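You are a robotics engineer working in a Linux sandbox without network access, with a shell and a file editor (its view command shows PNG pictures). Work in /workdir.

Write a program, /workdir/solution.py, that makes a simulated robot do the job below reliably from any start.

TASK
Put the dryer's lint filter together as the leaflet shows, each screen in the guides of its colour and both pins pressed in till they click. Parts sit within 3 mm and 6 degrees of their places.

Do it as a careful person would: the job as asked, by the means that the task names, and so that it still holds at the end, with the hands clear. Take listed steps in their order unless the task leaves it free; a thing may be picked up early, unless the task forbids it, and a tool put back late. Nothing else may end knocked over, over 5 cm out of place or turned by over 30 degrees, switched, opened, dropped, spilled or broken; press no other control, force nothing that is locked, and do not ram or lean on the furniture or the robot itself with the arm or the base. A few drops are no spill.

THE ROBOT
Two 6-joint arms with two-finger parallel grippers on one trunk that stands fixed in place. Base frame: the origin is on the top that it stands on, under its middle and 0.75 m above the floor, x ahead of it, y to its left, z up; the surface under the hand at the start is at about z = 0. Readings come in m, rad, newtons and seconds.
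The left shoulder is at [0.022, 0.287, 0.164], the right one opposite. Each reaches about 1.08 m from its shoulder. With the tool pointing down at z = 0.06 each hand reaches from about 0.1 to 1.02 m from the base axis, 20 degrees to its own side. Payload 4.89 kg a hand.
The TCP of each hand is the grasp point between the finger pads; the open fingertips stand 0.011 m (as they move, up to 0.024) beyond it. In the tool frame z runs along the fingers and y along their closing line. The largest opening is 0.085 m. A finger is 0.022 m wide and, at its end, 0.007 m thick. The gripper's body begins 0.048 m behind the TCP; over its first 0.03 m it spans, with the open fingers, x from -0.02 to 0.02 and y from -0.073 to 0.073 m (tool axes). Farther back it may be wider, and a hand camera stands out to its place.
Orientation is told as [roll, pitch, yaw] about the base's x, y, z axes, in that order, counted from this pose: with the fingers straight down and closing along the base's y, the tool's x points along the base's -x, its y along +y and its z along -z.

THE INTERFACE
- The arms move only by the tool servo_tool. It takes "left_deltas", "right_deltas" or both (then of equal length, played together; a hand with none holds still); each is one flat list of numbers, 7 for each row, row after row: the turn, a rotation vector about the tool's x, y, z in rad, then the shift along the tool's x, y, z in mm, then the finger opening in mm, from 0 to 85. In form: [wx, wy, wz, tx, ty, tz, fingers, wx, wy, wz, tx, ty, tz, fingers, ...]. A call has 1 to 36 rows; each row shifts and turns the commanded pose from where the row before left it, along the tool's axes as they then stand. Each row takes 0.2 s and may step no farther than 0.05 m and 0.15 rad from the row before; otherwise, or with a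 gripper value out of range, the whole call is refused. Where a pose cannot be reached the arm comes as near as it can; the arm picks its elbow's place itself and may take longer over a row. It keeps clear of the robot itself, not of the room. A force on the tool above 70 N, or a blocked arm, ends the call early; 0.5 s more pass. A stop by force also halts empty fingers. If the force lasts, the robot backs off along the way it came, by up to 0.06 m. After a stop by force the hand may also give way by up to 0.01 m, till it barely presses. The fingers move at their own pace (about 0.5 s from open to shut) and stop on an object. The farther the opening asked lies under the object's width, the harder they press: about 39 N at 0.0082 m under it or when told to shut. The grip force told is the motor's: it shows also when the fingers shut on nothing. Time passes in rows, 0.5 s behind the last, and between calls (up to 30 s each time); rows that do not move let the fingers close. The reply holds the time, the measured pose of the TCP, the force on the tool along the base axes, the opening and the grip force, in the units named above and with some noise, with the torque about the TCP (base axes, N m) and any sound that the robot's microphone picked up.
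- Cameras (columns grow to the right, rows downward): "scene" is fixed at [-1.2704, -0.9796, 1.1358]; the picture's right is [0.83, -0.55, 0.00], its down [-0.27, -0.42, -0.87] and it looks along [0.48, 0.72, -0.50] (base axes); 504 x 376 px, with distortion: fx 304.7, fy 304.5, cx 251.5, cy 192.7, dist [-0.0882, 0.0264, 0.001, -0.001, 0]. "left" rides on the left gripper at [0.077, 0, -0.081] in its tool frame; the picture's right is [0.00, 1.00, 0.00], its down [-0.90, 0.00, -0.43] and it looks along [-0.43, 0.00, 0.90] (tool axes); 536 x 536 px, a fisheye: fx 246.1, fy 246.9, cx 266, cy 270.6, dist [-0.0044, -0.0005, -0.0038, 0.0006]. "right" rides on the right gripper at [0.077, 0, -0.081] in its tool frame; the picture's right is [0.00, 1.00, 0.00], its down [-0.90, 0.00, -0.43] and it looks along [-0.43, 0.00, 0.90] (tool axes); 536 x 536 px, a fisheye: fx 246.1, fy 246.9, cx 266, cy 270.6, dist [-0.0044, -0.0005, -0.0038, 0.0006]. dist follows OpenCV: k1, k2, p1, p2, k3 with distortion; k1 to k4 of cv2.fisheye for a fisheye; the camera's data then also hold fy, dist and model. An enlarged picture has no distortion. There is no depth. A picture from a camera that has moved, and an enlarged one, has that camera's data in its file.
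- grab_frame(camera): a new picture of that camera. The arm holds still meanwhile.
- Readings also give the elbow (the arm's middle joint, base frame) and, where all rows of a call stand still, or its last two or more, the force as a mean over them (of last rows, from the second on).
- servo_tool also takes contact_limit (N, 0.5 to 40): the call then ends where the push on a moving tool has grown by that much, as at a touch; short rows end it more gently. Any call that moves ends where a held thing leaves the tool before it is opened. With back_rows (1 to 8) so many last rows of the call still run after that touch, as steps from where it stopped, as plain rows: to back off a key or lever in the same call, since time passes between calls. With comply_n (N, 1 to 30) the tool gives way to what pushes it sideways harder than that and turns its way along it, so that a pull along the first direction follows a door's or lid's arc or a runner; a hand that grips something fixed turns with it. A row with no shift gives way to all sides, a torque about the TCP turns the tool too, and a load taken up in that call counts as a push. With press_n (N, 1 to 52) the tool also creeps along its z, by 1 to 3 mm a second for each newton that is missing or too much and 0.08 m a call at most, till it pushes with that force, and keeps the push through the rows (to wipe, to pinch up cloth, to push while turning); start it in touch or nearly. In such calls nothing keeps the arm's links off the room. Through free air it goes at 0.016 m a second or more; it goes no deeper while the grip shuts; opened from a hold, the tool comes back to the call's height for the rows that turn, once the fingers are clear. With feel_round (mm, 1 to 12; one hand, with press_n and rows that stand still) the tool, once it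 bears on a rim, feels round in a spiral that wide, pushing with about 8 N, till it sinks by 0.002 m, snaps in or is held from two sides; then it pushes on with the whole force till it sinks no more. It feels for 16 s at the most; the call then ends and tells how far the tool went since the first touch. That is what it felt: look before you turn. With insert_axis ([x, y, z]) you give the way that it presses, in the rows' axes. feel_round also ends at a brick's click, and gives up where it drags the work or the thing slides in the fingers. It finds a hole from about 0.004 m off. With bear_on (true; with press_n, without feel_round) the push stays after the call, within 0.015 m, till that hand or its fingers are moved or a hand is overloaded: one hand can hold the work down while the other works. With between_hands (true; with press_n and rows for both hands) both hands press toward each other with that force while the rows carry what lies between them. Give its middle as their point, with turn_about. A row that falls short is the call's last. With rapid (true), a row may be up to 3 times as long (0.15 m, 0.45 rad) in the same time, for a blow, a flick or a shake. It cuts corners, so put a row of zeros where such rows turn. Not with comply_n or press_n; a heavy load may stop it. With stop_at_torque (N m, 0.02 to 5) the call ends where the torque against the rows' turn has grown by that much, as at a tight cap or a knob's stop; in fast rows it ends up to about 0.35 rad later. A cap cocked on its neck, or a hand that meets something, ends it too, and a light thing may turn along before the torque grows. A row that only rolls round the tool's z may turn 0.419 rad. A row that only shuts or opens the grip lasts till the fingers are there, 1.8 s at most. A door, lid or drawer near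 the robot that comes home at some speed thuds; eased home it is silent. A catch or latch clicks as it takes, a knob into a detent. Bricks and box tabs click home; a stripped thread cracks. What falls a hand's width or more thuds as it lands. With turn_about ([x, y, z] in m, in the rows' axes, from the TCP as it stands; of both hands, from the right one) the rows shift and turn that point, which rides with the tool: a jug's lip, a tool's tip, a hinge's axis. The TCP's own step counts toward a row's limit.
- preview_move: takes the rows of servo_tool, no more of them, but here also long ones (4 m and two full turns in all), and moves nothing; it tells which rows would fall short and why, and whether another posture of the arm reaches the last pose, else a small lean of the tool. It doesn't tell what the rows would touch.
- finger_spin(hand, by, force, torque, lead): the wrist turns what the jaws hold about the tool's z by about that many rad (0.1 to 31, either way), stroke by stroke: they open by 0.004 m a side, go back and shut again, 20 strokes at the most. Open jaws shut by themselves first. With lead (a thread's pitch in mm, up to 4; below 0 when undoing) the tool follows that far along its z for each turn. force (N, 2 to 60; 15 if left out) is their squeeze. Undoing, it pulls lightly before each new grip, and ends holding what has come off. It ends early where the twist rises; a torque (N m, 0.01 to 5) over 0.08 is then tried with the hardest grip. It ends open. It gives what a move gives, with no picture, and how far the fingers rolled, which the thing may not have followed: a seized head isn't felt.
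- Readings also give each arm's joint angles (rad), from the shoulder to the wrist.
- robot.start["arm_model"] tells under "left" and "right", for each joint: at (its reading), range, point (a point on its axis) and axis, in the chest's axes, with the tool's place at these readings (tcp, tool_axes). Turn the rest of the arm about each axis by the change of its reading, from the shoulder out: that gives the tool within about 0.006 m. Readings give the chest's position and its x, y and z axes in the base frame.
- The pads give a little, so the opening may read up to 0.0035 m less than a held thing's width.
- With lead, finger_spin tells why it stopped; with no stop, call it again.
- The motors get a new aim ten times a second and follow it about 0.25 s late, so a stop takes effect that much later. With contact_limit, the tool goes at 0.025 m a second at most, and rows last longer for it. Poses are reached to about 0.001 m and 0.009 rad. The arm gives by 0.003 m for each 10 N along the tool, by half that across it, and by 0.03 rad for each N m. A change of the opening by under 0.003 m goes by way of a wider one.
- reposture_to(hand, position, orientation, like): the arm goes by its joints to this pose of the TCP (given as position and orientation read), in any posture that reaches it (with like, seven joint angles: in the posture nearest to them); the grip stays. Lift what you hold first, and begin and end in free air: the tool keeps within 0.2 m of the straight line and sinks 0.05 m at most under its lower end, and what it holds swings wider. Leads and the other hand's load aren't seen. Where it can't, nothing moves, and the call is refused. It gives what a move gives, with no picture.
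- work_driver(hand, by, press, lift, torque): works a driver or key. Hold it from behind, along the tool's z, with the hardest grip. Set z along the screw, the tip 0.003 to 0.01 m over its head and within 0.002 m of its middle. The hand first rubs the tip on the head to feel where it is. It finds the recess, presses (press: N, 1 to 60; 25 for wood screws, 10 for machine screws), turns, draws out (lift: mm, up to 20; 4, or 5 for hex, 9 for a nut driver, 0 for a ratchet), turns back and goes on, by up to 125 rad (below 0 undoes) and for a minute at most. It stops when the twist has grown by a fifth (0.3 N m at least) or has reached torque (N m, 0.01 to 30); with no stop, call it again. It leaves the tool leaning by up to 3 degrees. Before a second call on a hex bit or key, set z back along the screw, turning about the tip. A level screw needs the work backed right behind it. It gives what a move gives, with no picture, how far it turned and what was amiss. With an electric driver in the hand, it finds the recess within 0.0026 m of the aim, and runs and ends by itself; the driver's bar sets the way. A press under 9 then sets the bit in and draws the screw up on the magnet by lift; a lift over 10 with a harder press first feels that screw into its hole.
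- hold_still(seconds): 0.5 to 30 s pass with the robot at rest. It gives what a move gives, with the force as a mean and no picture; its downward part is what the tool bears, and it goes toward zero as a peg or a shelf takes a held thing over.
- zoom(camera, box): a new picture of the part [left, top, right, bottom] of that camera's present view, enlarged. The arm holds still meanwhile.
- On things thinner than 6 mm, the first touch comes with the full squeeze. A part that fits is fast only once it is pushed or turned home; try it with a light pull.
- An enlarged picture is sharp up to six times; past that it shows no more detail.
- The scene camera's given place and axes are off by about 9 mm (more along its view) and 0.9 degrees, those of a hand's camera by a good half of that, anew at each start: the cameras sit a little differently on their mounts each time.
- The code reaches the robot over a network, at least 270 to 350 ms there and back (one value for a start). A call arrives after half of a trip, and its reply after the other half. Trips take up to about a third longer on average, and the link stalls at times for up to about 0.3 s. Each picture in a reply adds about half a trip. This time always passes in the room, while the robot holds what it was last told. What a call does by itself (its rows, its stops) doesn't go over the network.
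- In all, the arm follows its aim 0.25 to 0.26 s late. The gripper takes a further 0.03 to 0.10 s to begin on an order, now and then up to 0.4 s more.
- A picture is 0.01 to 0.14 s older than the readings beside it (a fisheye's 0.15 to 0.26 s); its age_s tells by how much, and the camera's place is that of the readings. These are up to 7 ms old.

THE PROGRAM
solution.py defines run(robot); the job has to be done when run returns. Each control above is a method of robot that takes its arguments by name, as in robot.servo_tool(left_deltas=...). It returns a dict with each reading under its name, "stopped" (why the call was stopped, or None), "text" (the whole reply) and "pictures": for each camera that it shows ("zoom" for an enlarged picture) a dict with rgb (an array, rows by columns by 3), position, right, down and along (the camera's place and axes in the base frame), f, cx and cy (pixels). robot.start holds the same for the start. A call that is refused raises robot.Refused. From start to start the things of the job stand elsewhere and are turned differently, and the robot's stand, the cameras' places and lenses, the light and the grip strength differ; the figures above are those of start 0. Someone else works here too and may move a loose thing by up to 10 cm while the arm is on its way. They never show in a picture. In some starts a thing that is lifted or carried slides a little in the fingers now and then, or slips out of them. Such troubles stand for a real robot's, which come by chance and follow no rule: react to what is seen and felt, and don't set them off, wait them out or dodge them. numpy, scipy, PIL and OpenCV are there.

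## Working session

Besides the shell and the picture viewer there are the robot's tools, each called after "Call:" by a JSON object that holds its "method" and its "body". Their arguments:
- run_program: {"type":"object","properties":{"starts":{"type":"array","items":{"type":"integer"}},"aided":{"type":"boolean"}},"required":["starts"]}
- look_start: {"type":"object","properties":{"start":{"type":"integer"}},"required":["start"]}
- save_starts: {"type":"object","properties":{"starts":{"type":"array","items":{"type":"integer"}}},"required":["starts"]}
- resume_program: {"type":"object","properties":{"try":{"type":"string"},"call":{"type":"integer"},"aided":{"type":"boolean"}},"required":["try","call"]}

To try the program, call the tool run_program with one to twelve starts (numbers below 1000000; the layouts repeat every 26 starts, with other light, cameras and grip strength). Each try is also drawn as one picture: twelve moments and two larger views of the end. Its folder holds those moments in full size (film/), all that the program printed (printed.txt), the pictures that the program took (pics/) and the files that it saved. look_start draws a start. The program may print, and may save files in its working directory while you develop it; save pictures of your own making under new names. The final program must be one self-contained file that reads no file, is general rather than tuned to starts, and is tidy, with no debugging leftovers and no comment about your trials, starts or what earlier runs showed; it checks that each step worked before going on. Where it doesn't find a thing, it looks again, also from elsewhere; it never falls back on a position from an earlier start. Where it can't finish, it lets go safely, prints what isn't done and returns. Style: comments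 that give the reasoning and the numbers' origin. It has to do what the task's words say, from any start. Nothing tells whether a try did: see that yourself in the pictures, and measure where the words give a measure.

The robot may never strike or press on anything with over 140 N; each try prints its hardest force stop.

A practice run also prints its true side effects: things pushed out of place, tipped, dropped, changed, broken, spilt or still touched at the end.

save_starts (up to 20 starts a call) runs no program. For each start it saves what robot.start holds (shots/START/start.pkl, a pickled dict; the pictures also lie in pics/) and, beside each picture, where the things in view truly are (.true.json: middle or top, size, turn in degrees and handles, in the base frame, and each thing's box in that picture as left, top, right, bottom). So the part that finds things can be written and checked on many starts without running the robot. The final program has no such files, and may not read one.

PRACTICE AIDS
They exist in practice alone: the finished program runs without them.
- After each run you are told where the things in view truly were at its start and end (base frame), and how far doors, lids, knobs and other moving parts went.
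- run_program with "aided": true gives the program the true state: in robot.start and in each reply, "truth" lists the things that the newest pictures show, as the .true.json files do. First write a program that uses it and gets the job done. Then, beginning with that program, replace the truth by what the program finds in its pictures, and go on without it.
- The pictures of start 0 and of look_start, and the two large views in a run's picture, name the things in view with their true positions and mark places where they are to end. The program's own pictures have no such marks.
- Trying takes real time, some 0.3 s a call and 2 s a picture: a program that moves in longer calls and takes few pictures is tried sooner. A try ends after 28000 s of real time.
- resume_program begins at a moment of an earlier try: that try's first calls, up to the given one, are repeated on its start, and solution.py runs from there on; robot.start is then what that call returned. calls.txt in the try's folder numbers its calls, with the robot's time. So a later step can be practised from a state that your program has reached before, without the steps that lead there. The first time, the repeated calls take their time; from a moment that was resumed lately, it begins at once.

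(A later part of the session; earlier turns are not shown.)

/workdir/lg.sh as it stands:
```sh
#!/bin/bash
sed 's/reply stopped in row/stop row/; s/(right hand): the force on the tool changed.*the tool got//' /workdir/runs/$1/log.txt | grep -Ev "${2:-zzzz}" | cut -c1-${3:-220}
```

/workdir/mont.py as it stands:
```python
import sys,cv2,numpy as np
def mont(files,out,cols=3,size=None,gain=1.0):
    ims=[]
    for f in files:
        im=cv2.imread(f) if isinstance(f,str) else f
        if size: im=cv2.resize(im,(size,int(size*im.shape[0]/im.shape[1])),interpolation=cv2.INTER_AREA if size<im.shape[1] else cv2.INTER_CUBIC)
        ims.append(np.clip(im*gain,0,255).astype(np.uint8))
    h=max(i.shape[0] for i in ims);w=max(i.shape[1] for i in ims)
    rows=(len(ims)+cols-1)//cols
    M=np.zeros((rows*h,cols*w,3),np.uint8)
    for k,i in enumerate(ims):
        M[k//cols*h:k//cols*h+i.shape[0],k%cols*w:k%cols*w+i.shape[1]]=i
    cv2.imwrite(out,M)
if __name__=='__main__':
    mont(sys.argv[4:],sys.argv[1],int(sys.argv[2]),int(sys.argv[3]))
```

```bash
cd /workdir; cat src/b_parts.py; cat src/z_debug.py; cat build.sh; cat ed.py
```

```text
# ---------------------------------------------------------------- the hand and the parts
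# Sizes are in mm. Those of the hand come from the robot's description, those of the parts and of
# the fingers' backs were measured on enlarged pictures.

DOWN = np.diag([-1.0, 1.0, -1.0])
CAMERA = pose([0.0774, 0, -0.0816], turn(EY * -np.radians(25.5)) @ turn(EZ * np.pi / 2))
MAX_OPENING = 0.085
MAX_ROWS = 36
BOARD = 8 * MM
# The force that counts as a touch (N): five times the noise of the readings.
TOUCH = 3.5

# Hue, its spread (degrees) and least saturation. Orange is told from wood by its saturation.
COLOURS = {"blue": (215, 17, 0.5), "red": (358, 11, 0.5), "orange": (22, 8, 0.72),
           "green": (122, 32, 0.38), "purple": (272, 26, 0.36)}


def tip_reach(opening):
    """How far the fingertips stand beyond the TCP: they swing on 57 mm links, from 11 to 24 mm."""
    return np.sqrt(0.0572 ** 2 - (opening / 2 - 0.005) ** 2) - 0.0325


@functools.cache
def gripper(opening):
    half, tip = opening / 2 / MM, tip_reach(opening) / MM
    shape = Shape().box((-20, 20), (-73, 73), (-78, -48))
    for side in (-1, 1):
        for width, thick, first, last in ((11, 7.5, 0, 38), (7, 12, 7, 18), (7, 16, 18, 38), (19, 32, 38, 72)):
            shape.box((-width, width), (side * half, side * (half + thick)), (tip - last, tip - first))
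    return shape


def pad_edges():
    """What the camera sees of the wide open pads: far edge, tip, and the light stripe on the near side."""
    shape = Shape()
    for side in (-1, 1):
        flip, out = np.array([1, side, 1]), side * EY
        for start, end, first, second in (((-10.7, 42.7, -20), (-10.7, 42.7, 5), -EX, -out),
                                          ((-6, 42.7, 11.2), (6, 42.7, 11.2), EZ, -out),
                                          ((10.7, 44.5, -24), (10.7, 44.5, 6), EX, -out),
                                          ((10.7, 49.7, -24), (10.7, 49.7, 2), EX, out),
                                          ((10.7, 45, -26), (10.7, 49.3, -26), EX, -EZ)):
            for point in np.linspace(start, end, 10):
                shape.edge(point * flip, first, second)
    return shape


def housing_shape():
    """Origin under its middle, x from the orange guides to the purple ones."""
    shape = Shape().ring((-84, 84), (-44, 44), (0, 52), (4, 4, 0), 0.5, "top")
    shape.ring((-94, 94), (-54, 54), (34, 40), (10, 10, 0), 0.5)
    for end in (-1, 1):
        shape.post(106 * end, (0, 46), 12, sides=True)
        shape.circle(106 * end, 46, 12, 1).circle(106 * end, 46, 4.6, 1, hole=True)
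        for side in (-1, 1):
            for guide in (-60, 0, 60):
                shape.box((guide + 2.7 * side, guide + 6.6 * side), (34 * end, 41 * end), (7, 52), 0.7, "top")
            for bay in (-30, 30):
                shape.box((bay + 13 * side, bay + 16 * side), (16 * end, 30 * end), (7, 29), 0.7, "top")
    return shape


def cover_shape():
    shape = Shape().box((-89, 89), (-49, 49), (0, 29), 0.5).box((-35, 35), (-7, 7), (29, 47), 2.5, "top")
    for end in (-1, 1):
        shape.post(106 * end, (0, 6), 12).circle(106 * end, 6, 12, 1).circle(106 * end, 6, 5.4, 1, hole=True)
    return shape


def board_shapes():
    """The board with three racks for the screens and two sockets, and the one with two rails for the seal."""
    racks = Shape().box((-110, 110), (-85, 85), (0, 8), 0.5, "top")
    rails = Shape().box((-125, 125), (-123, 123), (0, 8), 0.5, "top")
    for side, socket in ((-1, -90), (1, -35)):
        racks.post(socket, (0, 34), 12).circle(socket, 34, 12, 1).circle(socket, 34, 5, 1, hole=True)
        rails.box((-122, -8), (56 * side, 64 * side), (0, 20), 0.5, "top")
        for rack in (-55, 0, 55):
            racks.box((35, 75), (rack + 2.7 * side, rack + 10.7 * side), (0, 20), 0.5, "top")
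    return racks, rails


def screen_shape(colour):
    shape = Shape(colour).ring((-2, 2), (-39, 39), (-31, 31), (0, 6, 10), 0.7)
    # In the fingers it is seen edge-on, where only its corners tell how it sits: they get more points.
    for x, y, z in itertools.product((-0.9, -0.4, 0.4, 0.9), (-1, 1), (-1, 1)):
        shape.edge((x, 39 * y, 31 * z), y * EY, z * EZ, 0.7)
    return shape


# Points on the hand behind the fingers (its body and the camera), and round a joint of the wrist.
BULK = Shape().box((-34, 34), (-34, 34), (-190, -85)).box((30, 100), (-23, 23), (-112, -70)).edges[::3, :3]
JOINT = 0.058 * unit(np.array([step for step in itertools.product((-1, 0, 1), repeat=3) if any(step)], float))
PADS, HOUSING, COVER, (RACKS, RAILS) = pad_edges(), housing_shape(), cover_shape(), board_shapes()
# Where the boards hold their parts, each of which lies with its x across the board.
HOMES = {RACKS: {"screen": [(55, y, 0) for y in (-55, 0, 55)]},
         RAILS: {"frame": [(-65, 0, 0)], "cover": [(65, 0, 0)]}}
FOAM = Shape("blue").box((-12, 12), (-39, 39), (-30, 30), 2.5)
SEAL = Shape("black").ring((-92.5, 92.5), (-52.5, 52.5), (-3, 3), (7, 7, 0), 0.8)
PIN = (Shape("red").post(0, (-20, 4), 4, sides=True).post(0, (4, 19), 10.5, sides=True)
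       .circle(0, -20, 4, -1, 1.5).circle(0, 4, 10.5, -1, 1).circle(0, 19, 10.5, 1, 2))
# The leaflet on its stand: x goes into the print, which leans back by 30 degrees. Its rules and
# borders, as (y, z) of their two ends, serve to find it; the fingers hide its upper part.
LEAFLET = Shape().box((0, 60), (-212, 212), (-10, 305), edges=None)
LEAFLET_LEAN = turn(EY * np.radians(30))
LEAFLET_LINES = ([((y, 10), (y, 190)) for y in (-212, -102, 0, 102, 212)]
                 + [((10 * side, z), (200 * side, z)) for z in (0, 141) for side in (-1, 1)])
# The foot of the robot's trunk. The robot keeps its arm clear of itself, but not what it carries.
TRUNK = Shape().post(0, (0, 120), 50)
HOUSING_BODY = np.array([94, 54, 52]) * MM
CLOSED = Shape().add(HOUSING, 0).add(SEAL, 43).add(COVER, 46)


# ---------------------------------------------------------------- the leaflet

# The cost of a grasp that is only worth trying where there is no room for a better one.
CRAMPED = 4.0


class Grasp:
    """A way to hold a part: the tool's pose in the part's frame.

    The fingers point along along and close along closing on width, with their tips at tip (mm).
    They still hold if they get spare mm less deep. cost ranks the ways.
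    """

    def __init__(self, closing, along, width, tip, spare, cost):
        self.width, self.spare, self.cost = width * MM, spare * MM, cost
        # A cramped hold may turn the part as it closes, so the part can only be laid down again.
        self.square = cost < CRAMPED
        self.tool = pose(np.array(tip) * MM - tip_reach(self.width) * along,
                         np.c_[np.cross(closing, along), closing, along])
        # 8 mm a side covers any error of the pictures; 2.5 mm a side is all the room between the blocks.
        self.wide, self.loose = min(self.width + 16 * MM, MAX_OPENING), self.width + 5 * MM


def grasps(closing, width, tip, leans, spare, cost=0.0, down=-EZ):
    """Grasps with the fingers pointing down the part but for each of leans (degrees), the camera on either side."""
    return [Grasp(way * closing, turn(closing * np.radians(lean)) @ down, width, tip, spare, cost)
            for lean in leans for way in (-1, 1)]


def lying_grasps(width, low, height, spare):
    """Slanted holds on a part that lies on its -x side, so that a quarter turn of the hand stands it up.

    The lower corner of the pads, 11 mm from their middle, comes down to low (mm) under the part's axis.
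    """
    return [grasp for lean in (25, 35, 45, 55, 65)
            for grasp in grasps(EY, width, (11 * np.cos(np.radians(lean)) - low, 0, height), [lean], spare, 3.0)]


def cramped_grasps(closing, width, height, skews):
    """Holds on a pin that lies close to a wall: askew to its axis, and leaning to reach under a ledge."""
    return [grasp for skew in skews for low, leans in ((6, [0]), (3, [-35, 35])) for grasp
            in grasps(turn(EX * np.radians(skew)) @ closing, width, (-low, 0, height), leans, low - 1, CRAMPED, -EX)]


class Part:
    """A part and its seat in the housing (mm).

    depth is its way from the first edge that it may meet down to the seat; it is guided well enough
    to be let go from fall above the seat. spins are the turns about its upright that change nothing,
    twins all such turns.
    """

    def __init__(self, name, shape, seat, depth, fall, holds, spins=2, reversible=True):
        self.name, self.kind, self.shape, self.grasps = name, name.split()[-1], shape, holds
        self.seat, self.depth, self.fall = pose(np.array(seat) * MM), depth * MM, fall * MM
        self.spins = [pose(rotation=turn(EZ * 2 * np.pi * k / spins)) for k in range(spins)]
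        self.twins = self.spins + [spin @ pose(rotation=turn(EX * np.pi)) for spin in self.spins if reversible]
        # Its pose now and when it was first seen, and poses along the way on which it last slipped out.
        self.frame, self.home, self.trail = None, None, []
        self.placed = False

    def over(self, height):
        """Its pose on the way in, counted from the seat."""
        return pose(EZ * height)

    def error(self, frame, goal):
        """The step from frame to goal, for the twin of frame that needs the least turn."""
        return min((gap(frame @ twin, goal) for twin in self.twins), key=lambda step: np.linalg.norm(step[3:]))


class Seal(Part):
    def over(self, height):
        """The far bar goes first, 4 degrees down, and is drawn against the rim as it sinks.

        So each short bar in turn has most of the 3 mm of play, where a level frame has half of it.
        """
        bar = pose(EX * 0.089)
        return pose([3 * MM - 0.18 * height, 0, height]) @ bar @ pose(rotation=turn(EY * -0.07)) @ inv(bar)


def parts_list():
    """The parts in the leaflet's order: foam blocks, screens, seal frame, cover, pins."""
    slight, steep = (0, -15, 15), (0, -15, 15, -30, 30, -45, 45)
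    # The grasps with down=-EX can't seat a part. They serve to move or turn one that lies awkwardly.
    foam = (grasps(EX, 24, (0, 0, 5), steep, 10) + grasps(EY, 78, (0, 0, 10), steep[:5], 6, 2.0)
            + lying_grasps(78, 9, 9, 7) + grasps(EZ, 60, (-6, 0, 0), steep[:5], 9, down=-EX)
            + grasps(EZ, 60, (0, 25, 0), steep[:5], 4, 2.0, down=-EX)
            + grasps(EY, 78, (0, 0, 0), steep[:5], 4, 2.0, down=-EX))
    screen = (grasps(EX, 4, (0, 0, 14), steep, 7) + lying_grasps(78, 1.4, 14, 1.5)
              + grasps(EZ, 62, (-1.4, 0, 0), [0], 1.5, down=-EX)
              + grasps(EZ, 62, (-1.4, 28, 0), slight, 1.5, 1.0, down=-EX)
              + grasps(EY, 78, (-1.4, 0, 0), [0], 1.5, 1.0, down=-EX)
              + grasps(EY, 78, (-1.4, 0, 20), slight, 1.5, 2.0, down=-EX))
    # The seal is seated by a short bar, because the blocks leave no room for a finger at the long ones.
    seal = (grasps(EX, 7, (89, 0, -4), slight, 3) + grasps(EX, 7, (89, 0, -1), [0], 1, 2.0)
            + grasps(EY, 7, (0, 49, -4), slight, 3) + grasps(EY, 7, (55, 49, -4), slight, 3)
            + grasps(EY, 7, (-55, 49, -4), slight, 3))
    cover = grasps(EY, 14, (0, 0, 31), [0], 5) + grasps(EY, 14, (0, 0, 34), slight[1:], 3, 1.0)
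    # Held askew, the pin's head measures from 21 mm to its diagonal of 26 mm.
    pin = (grasps(EY, 21, (0, 0, 5), steep[:5], 5) + lying_grasps(21, 9, 4, 4)
           + grasps(EY, 21, (-2, 0, 8.5), [30, 45], 3, down=-EX) + grasps(EY, 21, (0, 0, 12), [60, 90], 4, down=-EX)
           + grasps(EY, 21, (-6, 0, 11), [0], 4, down=-EX) + grasps(EZ, 40, (-6, 0, 0), [0], 4, 1.5, down=-EX)
           + cramped_grasps(EY, 23.5, 11, (0, -18, 18, -36, 36)) + cramped_grasps(EZ, 40, 0, (0, -18, 18, -36, 36)))
    return [*(Part("foam block", FOAM, (x, 0, 37), 45, 20, foam) for x in (-30, 30)),
            *(Part(f"{colour} screen", screen_shape(colour), (x, 0, 38), 45, 24, screen)
              for colour, x in (("orange", -60), ("green", 0), ("purple", 60))),
            Seal("seal frame", SEAL, (0, 0, 43), 25, 16, seal),
            Part("cover", COVER, (0, 0, 46), 6, 2.5, cover, reversible=False),
            *(Part("pin", PIN, (x, 0, 48), 24, 14, pin, spins=24, reversible=False) for x in (-106, 106))]




import pickle, time, traceback, builtins, warnings
warnings.filterwarnings('ignore', 'Gimbal')
np.set_printoptions(precision=2, suppress=True, linewidth=220)
_D = dict(views=[], t=0, log=None, n=0)
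def _f(x):
    if isinstance(x, np.ndarray) and x.shape == (4, 4):
        return '<%s|%s>' % (' '.join('%.1f' % v for v in x[:3, 3] * 1e3), ' '.join('%.1f' % v for v in Rotation.from_matrix(x[:3, :3]).as_euler('xyz', True)))
    if isinstance(x, np.ndarray): return '[' + ' '.join('%.2f' % v if abs(v) < 10 else '%.0f' % v for v in x.ravel()) + ']'
    if isinstance(x, (list, tuple)): return '(' + ' '.join(_f(v) for v in x) + ')'
    if isinstance(x, (float, np.floating)): return '%.3g' % x
    return str(x)
def dbg(*a):
    _D['log'].write('%5.1f v%d c%d ' % (_D['t'], len(_D['views']) - 1, _D['n']) + ' '.join(_f(x) for x in a) + '\n'); _D['log'].flush()
def print(*a):
    dbg('PRINT', *a)
    if a != _D.get('last'): builtins.print(*a)
    _D['last'] = a
def dbg_start(robot): pass
def dbg_view(view):
    if len(_D['views']) > 6: _D['views'][-6]._layers = {}; _D['views'][-6]._nearest = {}
    for old in _D['views'][:-12]: old._layers = {}; old._nearest = {}; old._fields = {}; old.rgb = np.asarray(old.picture['rgb'], 'u1'); old.picture = {**old.picture, 'rgb': old.rgb}
    view.fits = {}; view.truth = _D.get('truth'); view.call = _D['n']; view.op = _D.get('op'); _D['views'].append(view)
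_move = Arm.move; _sinit = Scene.__init__; _D['path'] = []
def _mv(self, poses, *a, **k):
    sc = _D.get('scene'); start = self.tool; held = (_name(sc.held.shape), sc.in_hand) if sc and sc.held and self.side == 'right' else None
    out = _move(self, poses, *a, **k)
    _D['path'].append((_D['t'], self.side, [start, *(poses if not out else [self.tool])], self.asked, held)); return out
def _si(self, *a): _sinit(self, *a); _D['scene'] = self
Arm.move = _mv; Scene.__init__ = _si
_known = ('head pan', 'time_s', 'left_', 'right_', 'chest', 'right joints', 'left joints', 'stops so', 'hardest')
def dbg_reply(arm):
    r = arm.reply; _D['t'] = r['time_s']; _D['op'] = arm.opening
    extra = [l for l in r['text'].split('\n') if not l.startswith(_known)]
    if extra or r['stopped']: dbg('  reply', ' / '.join(extra)[:330], arm.measured(), arm.read('wrist_force'), arm.read('moment'))
def dbg_truth(job):
    t = _D.get('truth')
    if not t: return
    h = [x for x in t if x['name'] == 'filter housing']
    if not h: return
    H = pose(np.array(h[0]['centre']) * [1, 1, 0], turn(EZ * np.radians(h[0]['yaw'])))
    dbg('  truth', H, job.scene.housing, *[(x['name'].replace('filter ', '')[:5], carry(inv(H), np.array(x['centre'])) * 1e3, x.get('tilt')) for x in t if x is not h[0] and np.linalg.norm((np.array(x['centre']) - H[:3, 3])[:2]) < .112])
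def dbg_held(frame, part):
    t = [x for x in _D.get('truth') or [] if part.name.split()[0] in x['name']]
    if not t: return ''
    c = carry(frame, EZ * .0235 * (part.shape is COVER))
    x = min(t, key=lambda x: np.linalg.norm(np.array(x['centre']) - c))
    return 'T', (np.array(x['centre']) - c) * 1e3, x.get('tilt')
_refine = refine
def refine(views, shape, frame, slack, reaches=(3, 2, 1.2, 0.8, 0.8), others=(), pivot=None):
    out = _refine(views, shape, frame, slack, reaches, others, pivot)
    for v in views:
        if hasattr(v, 'fits') and out[1] >= v.fits.get(shape, (0, -1))[1]: v.fits[shape] = (out[0], out[1], others, frame)
    return out
class _Robot:
    def __init__(self, r): self.r = r; self.start = r.start; self.Refused = r.Refused
    def __getattr__(self, name):
        def call(**k):
            _D['n'] += 1
            out = getattr(self.r, name)(**k)
            if out.get('truth') and out.get('pictures'): _D['truth'] = out['truth']
            if name == 'preview_move' and 'fall short' in out['text']: dbg('  preview', out['text'][:200].replace('\n', ' '))
            return out
        return call
_run = run
def _name(sh): return {id(HOUSING): 'housing', id(COVER): 'cover', id(CLOSED): 'closed', id(RACKS): 'racks', id(RAILS): 'rails'}.get(id(sh), sh.colour)
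def run(robot):
    _D['log'] = open('log.txt', 'w'); t0 = time.time()
    try: _run(_Robot(robot))
    except Exception:
        dbg(traceback.format_exc()); raise
    finally:
        dbg('real', time.time() - t0, 'cpu', time.process_time())
        pickle.dump((_D['path'], {k: v for k, v in robot.start.items() if k != 'pictures'}), open('path.pkl', 'wb'))
        pickle.dump([dict(picture={**v.picture, 'rgb': cv2.imencode('.png', np.asarray(v.picture['rgb'], 'u1'))[1]}, mount=v.mount, op=v.op, truth=v.truth, call=v.call,
                          fits={_name(s): (f[0], f[1], [(_name(a), b) for a, b in f[2]], f[3]) for s, f in v.fits.items()}) for v in _D['views']], open('views.pkl', 'wb'))

DROPS = ()
_take = Job.take; _servo = Arm._servo; _fit = Job.fit
def _tk(self, part, grasp, tool):
    _take(self, part, grasp, tool)
    k = self.scene.parts.index(part)
    if k in DROPS and k not in _D.setdefault('dropped', set()):
        _D['dropped'].add(k); _D['drop'] = (np.random.default_rng(int(abs(tool[0, 3]) * 1e7)).uniform(0, 0.75) ** 1.5, grasp.width / MM + 6)
def _sv(self, rows, **o):
    if _D.get('drop') and len(rows) > 5:
        share, width = _D.pop('drop'); k = min(int(2 + share * 18), len(rows) - 4); rows = [list(r) for r in rows[:k + 5]] + [[0] * 6 + [self.asked / MM]] * 3
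        for r in rows[k:k + 3]: r[6] = min(85, width)
        _servo(self, rows, **o); dbg('DROP', _D['scene'].held.name, k, share, self.tool, self.opening); return 'test drop'
    return _servo(self, rows, **o)
def _ft(self, part):
    n = _D.setdefault('tries', {}); n[part] = n.get(part, 0) + 1
    if DROPS and n[part] > 9:
        print('SKIPPED', part.name); part.frame, part.placed = self.scene.seat(part), True
        if part.shape in (SEAL, COVER): _D['end'] = 1
        return
    if _D.get('end'): return
    return _fit(self, part)
Job.take = _tk; Arm._servo = _sv; Job.fit = _ft
#!/bin/bash
cd /workdir
if [ "$1" = final ]; then cat src/{a_geom,b_parts,c_view,d_arm,e_scene,f_job}.py | grep -v '# DBG$' > solution.py
else cat src/{a_geom,b_parts,c_view,d_arm,e_scene,f_job,z_debug}.py > solution.py; fi
python3 -c "exec(open('/workdir/solution.py').read())" && wc -l solution.py
def sub(path, old, new, count=1):
    p=path if path.endswith('.py') else '/workdir/src/'+path+'.py'; s=open(p).read()
    assert s.count(old)>=1, ('missing', path, old[:70])
    assert count!=1 or s.count(old)==1, ('ambiguous', path, old[:70])
    open(p,'w').write(s.replace(old,new))
def between(path, start, end, new):
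    p=path if path.endswith('.py') else '/workdir/src/'+path+'.py'; s=open(p).read()
    assert s.count(start)==1, ('start', s.count(start), start)
    i=s.index(start); j=s.index(end,i+1) if end else len(s)
    open(p,'w').write(s[:i]+new+s[j:])
```

```bash
cd /workdir; ./lg.sh 033_start1048 'board|follow|truth|preview' 200 | grep -n -i -A60 'inspect seal' | head -120; cat lib.py; cat show.py
```

```text
68:448.3 v57 c293 inspect seal frame <257.5 -271.0 21.9|-0.1 -0.1 90.0> 0.58 0.858
69-448.3 v57 c297 plan 3.3 (0.007 <257.5 -182.0 42.6|180.0 0.0 180.0> None)
70-461.8 v57 c303 gripped 0.0078 [0.52 0.15 0.72 -2.00 3.00 0.29]
71-464.5 v57 c304   stop row 5 (right hand): the held thing left the tool; the commanded pose is now the measured one <257.8 -181.3 72.8|180.0 -0.1 180.0> [0.00 0.50 0.30] [0.00 -0.01 0.02]
72-468.5 v57 c307 PRINT the seal frame slipped out of the fingers; looking again
73-484.5 v60 c318 survey seal frame ()
74-484.5 v60 c318 survey cover ()
75-484.5 v60 c318 survey pin ((<401.9 -7.9 20.6|-0.4 -2.3 -93.1> 0.722) (<145.0 290.8 24.4|-31.1 2.8 -153.4> 0.658))
76-484.5 v60 c318 survey pin ((<147.1 281.8 41.5|172.1 -27.3 114.7> 0.562))
77-525.9 v63 c327 survey seal frame ((<254.9 -268.5 20.3|-1.6 0.6 88.8> 0.702) (<254.9 -268.3 20.7|-1.5 0.6 88.8> 0.693))
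78-525.9 v63 c327 survey cover ((<386.7 -271.5 5.0|-0.7 0.2 90.0> 0.755))
79-525.9 v63 c332 plan 3.27 (0.007 <256.7 -179.5 41.0|-180.0 0.0 178.8> None)
80:550.0 v65 c338 inspect seal frame <256.2 -268.5 22.5|-0.0 -0.3 88.9> 0.602 0.858
81-550.0 v65 c342 plan 3 (0.007 <257.9 -179.5 43.2|180.0 0.0 178.9> None)
82-564.2 v65 c348 gripped 0.0077 [0.40 -0.21 0.60 2.06 2.96 -4.15]
83-574.5 v66 c353 hold [3.26 0.40 -1.17 -2.19 0.01 24] (0.882 0.608) 0.0077 
84-578.2 v68 c356 hold [-0.18 0.01 0.14 -1.12 1.15 0.45] (0.845 0.608) 0.0077 
85-589.0 v69 c362   stop row 4  <223.2 -62.2 76.8|175.8 0.0 26.0> [0.10 -0.20 -0.30] [0.06 0.08 0.03]
86-589.0 v69 c362 lowered 13.9 0.014 [0.00 0.00] [-0.90 -0.31 0.08 3.98 1.52 -0.56]
87-597.0 v71 c370 seated seal frame [0.31 2.43 2.12 5.67 1.27 -4.94] 0.773 (0.773 0.692 0.491 0.209 0.204 0.463 0.686 0.561 0.177)
88-616.5 v73 c380 seated seal frame [0.37 1.90 1.59 12 4.59 -5.27] 0.779 (0.779 0.702 0.506 0.198 0.202 0.481 0.676 0.563 0.455)
89-635.8 v75 c390 seated seal frame [0.21 2.55 1.91 4.35 0.97 -5.95] 0.776 (0.776 0.707 0.494 0.203 0.198 0.478 0.705 0.566 0.384)
90-654.9 v77 c400 seated seal frame [0.28 2.31 1.76 5.27 0.48 -5.87] 0.769 (0.769 0.685 0.509 0.201 0.2 0.487 0.671 0.546 0.215)
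91-654.9 v77 c400 PRINT the seal frame doesn't sit in its place; looking again
92-657.6 v77 c401 plan inf None
93-657.6 v77 c401 plan inf None
94-657.6 v77 c401 PRINT no way to take the seal frame; looking again
95-674.8 v80 c411 survey seal frame ()
96-674.8 v80 c411 survey cover ((<384.4 -269.5 8.6|0.2 0.9 90.1> 0.884))
97-674.8 v80 c411 survey pin ((<143.1 283.6 25.3|176.1 12.2 -79.0> 0.596) (<401.5 -7.4 28.7|172.0 -16.3 35.8> 0.565))
98-674.8 v80 c411 survey pin ((<401.5 -9.5 19.4|8.5 5.1 153.5> 0.645))
99-716.1 v83 c420 survey seal frame ()
100-749.7 v86 c429 survey seal frame ()
101-749.7 v86 c429 PRINT the seal frame wasn't found; looking again
102-785.5 v89 c439 survey seal frame ()
103-785.5 v89 c439 survey cover ((<384.4 -269.2 9.4|0.3 1.4 89.9> 0.83))
104-785.5 v89 c439 survey pin ((<143.1 286.3 23.7|-175.9 -4.8 155.3> 0.593) (<403.1 -6.8 27.6|175.9 -3.0 64.4> 0.542))
105-785.5 v89 c439 survey pin ((<402.1 -8.6 20.2|7.6 -1.6 -146.5> 0.657))
106-826.9 v92 c448 survey seal frame ()
107-859.0 v95 c457 survey seal frame ((<193.2 18.4 30.1|6.5 4.8 114.0> 0.608))
108-875.1 v97 c461 seated seal frame [-0.14 0.95 -5.95 -52 -26 -0.99] 0.793 (0.77 0.793 0.642 0.414 0.298 0.699 0.791 0.673 0.381)
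109-886.5 v97 c465   stop row 6  <254.3 -62.4 67.3|179.9 0.2 115.0> [0.00 0.00 1.10] [0.00 -0.01 -0.02]
110-894.1 v99 c471 seated seal frame [-0.25 -0.88 0.07 -1.54 -4.88 -0.82] 0.835 (0.835 0.702 0.41 0.292 0.32 0.27 0.601 0.72 0.661)
111-894.1 v99 c474 plan 0.17 (0.014 <384.4 -269.2 65.0|180.0 -0.0 -90.1> None)
112-903.9 v101 c480 inspect cover <386.7 -268.3 7.3|-0.2 0.0 90.2> 0.849 0.96
113-903.9 v101 c483 plan 0.00115 (0.014 <386.7 -268.3 62.9|-180.0 -0.0 -89.8> None)
114-916.8 v101 c489 gripped 0.0139 [0.60 -1.62 -1.45 -2.00 -0.01 1.16]
115-926.3 v102 c494 hold [0.76 -0.15 -1.91 -0.31 0.33 14] (1 1) 0.0139 
116-932.2 v104 c499 hold [0.78 -0.26 -1.70 1.77 0.47 14] (0.993 0.993) 0.0139 
117-939.2 v104 c503   stop row 4  <185.7 19.5 105.7|179.5 0.2 116.1> [-0.50 0.00 -0.80] [0.00 -0.01 0.03]
118-939.2 v104 c503 lowered 7.19 0 [0.00 0.00] [1.18 0.17 -7.19 1.79 8.89 -2.78]
119-942.2 v105 c507 hold [0.84 -0.24 -2.03 2.02 1.99 15] (0.993 0.986) 0.0139 
120-948.1 v107 c512 hold [0.86 -0.35 -1.82 3.83 0.88 15] (1 1) 0.0139 
121-955.1 v107 c516   stop row 4  <187.4 19.2 105.5|179.8 0.2 115.6> [0.90 -1.30 0.00] [0.09 -0.01 0.05]
122-955.1 v107 c516 lowered 7.11 0 [0.00 0.00] [-0.55 0.48 -7.11 4.06 1.01 6.51]
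123-961.8 v107 c520   stop row 3  <186.7 19.5 105.3|179.8 0.2 115.6> [1.40 0.10 -1.70] [0.05 0.00 0.00]
124-961.8 v107 c520 lowered 6.91 0 [0.90 0.00] [-0.24 0.99 -6.91 4.96 1.44 6.51]
125-968.7 v107 c524   stop row 5  <187.9 19.5 105.5|179.9 0.2 116.1> [0.40 0.00 -0.80] [0.05 -0.01 -0.02]
126-968.7 v107 c524 lowered 7.11 0 [-0.90 0.00] [-0.65 -0.63 -7.11 4.93 -0.77 -2.49]
127-975.7 v107 c528   stop row 5  <187.4 20.7 105.3|179.8 0.1 116.2> [-0.40 -0.10 -1.60] [0.03 -0.03 0.00]
128-975.7 v107 c528 lowered 6.91 0 [0.00 0.90] [0.26 -0.63 -6.91 3.15 0.59 -4.49]
129-984.6 v107 c533 lowered 1.21 0 [0.00 -0.90] [-0.16 -0.32 -1.21 3.15 0.58 -0.49]
130-995.6 v108 c540 seated cover [0.24 -0.25 0.38 5.74 -19 0.91] 0.959 (0.959 0.643 0.884 0.937 0.94 0.904)
131-995.6 v108 c547 plan 0.854 (0.021 <402.1 -8.6 49.7|-180.0 0.0 -161.4> None)
132-1005.6 v110 c553 inspect pin <400.3 -6.6 22.0|0.8 -0.1 -149.3> 0.532 0.367
133-1005.6 v110 c553 PRINT the pin isn't where it was; looking again
134-1021.0 v113 c563 survey pin ((<148.2 284.7 23.6|-1.1 0.7 175.8> 0.812) (<401.6 -9.0 20.3|-7.4 -3.8 -11.9> 0.669))
135-1021.0 v113 c563 survey pin ((<401.4 -9.1 19.9|-4.9 6.9 63.6> 0.664))
136-1021.0 v113 c570 plan 0.855 (0.021 <401.4 -9.1 49.3|-180.0 0.0 138.9> None)
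137-1035.8 v115 c576 inspect pin <403.5 -8.4 18.6|-1.0 0.6 70.5> 0.717 0.532
138-1035.8 v115 c583 plan 0.856 (0.021 <403.5 -8.4 48.1|-180.0 0.0 145.5> None)
139-1054.3 v115 c589 gripped 0.0208 [-1.19 -0.50 0.55 -1.14 -1.65 -3.34]
140-1063.8 v116 c594 hold [0.34 -0.23 0.41 -2.94 3.24 -0.01] (0.548 0.524) 0.0208 
import pickle,glob
for f in ('a_geom','b_parts','c_view'): exec(open(f'/workdir/src/{f}.py').read())
np.set_printoptions(precision=4,suppress=True,linewidth=200)
from mont import mont
def load(f,mount=np.eye(4)):
    r=pickle.load(open(f,'rb')); v=View(list(r['pictures'].values())[0],mount,r['read']['right_opening']); v.r=r; return v
def draw(v,items,scale=1.5,others=(),reach=0.8e-3):
    im=cv2.resize((255*(v.rgb[...,::-1]/255)**.7).astype('u1'),None,fx=scale,fy=scale,interpolation=cv2.INTER_CUBIC)
    for sh,T in items:
        m=match_edges(v,sh,T,reach,others)
        if not len(m[0]): continue
        ag=edge_equations(m,T[:3,3],reach)[2]
        for p,a in zip((v.project(m[0])+.5)*scale-.5,ag): cv2.circle(im,tuple(int(x*16) for x in p),20,(0,255,0) if a else (0,0,255),-1,cv2.LINE_AA,4)
    return im
def bundle(groups,build,dims,free,mount=np.eye(4),reaches=(2,1.5,1,.8,.8,.6),fitmount=True,planar=True,verbose=True):
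    """groups: list of [views,pose]; fits poses, mount and the named dims"""
    dims=dict(dims)
    for reach in np.array(reaches)*MM:
        sh=build(**dims); alt=[build(**{**dims,k:dims[k]+1e-4}) for k in free]
        n=6+6*len(groups)+len(free); A=[];b=[];ags=[]
        from scipy.spatial import cKDTree
        tree=cKDTree(sh.edges[:,:3])
        for gi,(views,T) in enumerate(groups):
            for v in views:
                if fitmount: v.mount=mount
                m=match_edges(v,sh,T,reach)
                if not len(m[0]): continue
                rows,side,ag=edge_equations(m,T[:3,3],reach); J=np.zeros((len(side),n))
                J[:,6+6*gi:12+6*gi]=rows
                rc,_,_=edge_equations(m,v.eye,reach); Rt=v.told[:3,:3]
                J[:,:3]=-rc[:,:3]@Rt; J[:,3:6]=-rc[:,3:]@Rt
                idx=tree.query(carry(inv(T),m[0]))[1]
                for k,a in enumerate(alt):
                    if len(a.edges)!=len(sh.edges): continue
                    J[:,6+6*len(groups)+k]=np.sum(rows[:,:3]*((a.edges[idx,:3]-sh.edges[idx,:3])/1e-4@T[:3,:3].T),1)
                A.append(J);b.append(side);ags.append(ag.mean())
        P=np.ones(n)*1.; pb=np.zeros(n)
        if not fitmount: P[:6]=1e9
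        if planar:
            for gi in range(len(groups)): P[6+6*gi+(2 if planar==1 else 3):6+6*gi+5]=1e9
        x=np.linalg.lstsq(np.vstack(A+[np.diag(P)]),np.concatenate(b+[pb]),rcond=1e-14)[0]
        mount=nudged(mount,x[:6])
        for gi,g in enumerate(groups): g[1]=nudged(g[1],x[6+6*gi:12+6*gi])
        for k,name in enumerate(free): dims[name]+=x[6+6*len(groups)+k]
    if fitmount:
        for g in groups:
            for v in g[0]: v.mount=mount
    if verbose: print('agree',np.round(ags,2),'rms',np.sqrt(np.mean(np.concatenate(b)**2)),'mount',gap(np.eye(4),mount),{k:round(float(dims[k]),2) for k in free})
    return mount,dims
import inspect,time
from scipy.spatial import cKDTree
def defaults(f): return {k:p.default for k,p in inspect.signature(f).parameters.items() if k!='colour'}
def multi(groups,models,mounts,free,reaches,tilt=False,verbose=True,fitmount=True):
    """groups: dicts start,model,views,pose(None: tool). models: name->(build,dims). free: list of (model,dim)"""
    S=list(mounts)
    for reach in np.array(reaches)*MM:
        sh={m:b(**d) for m,(b,d) in models.items()}
        alt=[models[m][0](**{**models[m][1],k:models[m][1][k]+1e-4}) for m,k in free]
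        o1=6*len(S);o2=o1+6*len(groups);n=o2+len(free);N=np.zeros((n,n));B=np.zeros(n);res=[]
        for gi,g in enumerate(groups):
            s=sh[g['model']];tree=cKDTree(s.edges[:,:3]);si=S.index(g['start']);g['ag']=[]
            for v in g['views']:
                v.mount=mounts[g['start']];T=v.tool if g['pose'] is None else g['pose']
                r=reach if g['pose'] is not None else min(reach,1e-3)
                m=match_edges(v,s,T,r)
                if not len(m[0]): continue
                rows,side,ag=edge_equations(m,T[:3,3],r);J=np.zeros((len(side),n))
                if g['pose'] is not None: J[:,o1+6*gi:o1+6*gi+6]=rows
                rc=edge_equations(m,v.eye,r)[0];Rt=v.told[:3,:3]
                J[:,6*si:6*si+3]=-rc[:,:3]@Rt;J[:,6*si+3:6*si+6]=-rc[:,3:]@Rt
                idx=tree.query(carry(inv(T),m[0]))[1]
                for k,a in enumerate(alt):
                    if free[k][0]!=g['model'] or len(a.edges)!=len(s.edges): continue
                    J[:,o2+k]=np.sum(rows[:,:3]*((a.edges[idx,:3]-s.edges[idx,:3])/1e-4@T[:3,:3].T),1)
                N+=J.T@J;B+=J.T@side;g['ag'].append(round(ag.mean(),2));res.append(side)
        P=np.ones(n);P[o2:]=4
        if not fitmount: P[:o1]=1e18
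        for gi,g in enumerate(groups):
            if not g.get('free'): P[o1+6*gi+2:o1+6*gi+5]=1e18
        x=np.linalg.solve(N+np.diag(P),B)
        for si,s in enumerate(S): mounts[s]=nudged(mounts[s],x[6*si:6*si+6])
        for gi,g in enumerate(groups):
            if g['pose'] is not None: g['pose']=nudged(g['pose'],x[o1+6*gi:o1+6*gi+6])
        for k,(m,d) in enumerate(free): models[m][1][d]+=x[o2+k]
    for g in groups:
        for v in g['views']: v.mount=mounts[g['start']]
    if verbose:
        print('rms',np.sqrt(np.mean(np.concatenate(res)**2)))
        for g in groups: print(g['start'],g['model'],np.array(g['ag']),gap(np.eye(4),mounts[g['start']] if g['pose'] is None else g['pose']))
        for m in models: print(m,', '.join(f'{k}={models[m][1][k]:.2f}' for mm,k in free if mm==m))
SH={'racks':RACKS,'rails':RAILS,'closed':CLOSED,'housing':HOUSING,'cover':COVER,'blue':FOAM,'black':SEAL,'red':PIN,**{c:screen_shape(c) for c in('orange','green','purple')}}
def views(run):
    out=[]
    for d in pickle.load(open(glob.glob(f'/workdir/runs/{run}/views.pkl')[0],'rb')):
        out.append(d)
    return out
def V(d):
    v=View({**d['picture'],'rgb':cv2.imdecode(d['picture']['rgb'],1)},d['mount'],d['op']);v.d=d;return v
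def show(run,ids,scale=1.0,cols=3,plain=False):
    D=views(run);ims=[]
    for i in ids:
        v=V(D[i]);im=cv2.resize((255*(v.rgb[...,::-1]/255)**.7).astype('u1'),None,fx=scale,fy=scale,interpolation=cv2.INTER_CUBIC)
        for n,(T,q,oth,_) in ({} if plain else v.d['fits']).items():
            m=match_edges(v,SH[n],T,.8e-3,[(SH[a],b) for a,b in oth])
            if not len(m[0]): continue
            for p,a in zip((v.project(m[0])+.5)*scale-.5,edge_equations(m,T[:3,3],.8e-3)[2]): cv2.circle(im,tuple(int(x*16) for x in p),16,(0,255,0) if a else (0,0,255),-1,cv2.LINE_AA,4)
        cv2.putText(im,str(i),(4,20),0,.7,(0,255,255),2);ims.append(im)
    mont(ims,'/workdir/v/a.png',cols)
import sys
from lib import *
a=sys.argv[1:];plain='-p' in a;a=[x for x in a if x!='-p']
# usage: run:1,2,3 run2:4 ... [scale] [cols]
specs=[x for x in a if ':' in x];rest=[x for x in a if ':' not in x]
scale=float(rest[0]) if rest else 1.0;ims=[]
for sp in specs:
    run,ids=sp.split(':');D=views(run)
    for i in map(int,ids.split(',')):
        v=V(D[i]);im=cv2.resize((255*(v.rgb[...,::-1]/255)**.7).astype('u1'),None,fx=scale,fy=scale,interpolation=cv2.INTER_CUBIC)
        for n,(T,q,oth,_) in ({} if plain else v.d['fits']).items():
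            m=match_edges(v,SH[n],T,.8e-3,[(SH[a],b) for a,b in oth])
            if not len(m[0]): continue
            for p,a in zip((v.project(m[0])+.5)*scale-.5,edge_equations(m,T[:3,3],.8e-3)[2]): cv2.circle(im,tuple(int(x*16) for x in p),16,(0,255,0) if a else (0,255,255),-1,cv2.LINE_AA,4)
        cv2.putText(im,run[4:]+':'+str(i),(4,20),0,.6,(0,255,255),2);ims.append(im)
mont(ims,'/workdir/v/a.png',int(rest[1]) if len(rest)>1 else min(3,len(ims)))
```

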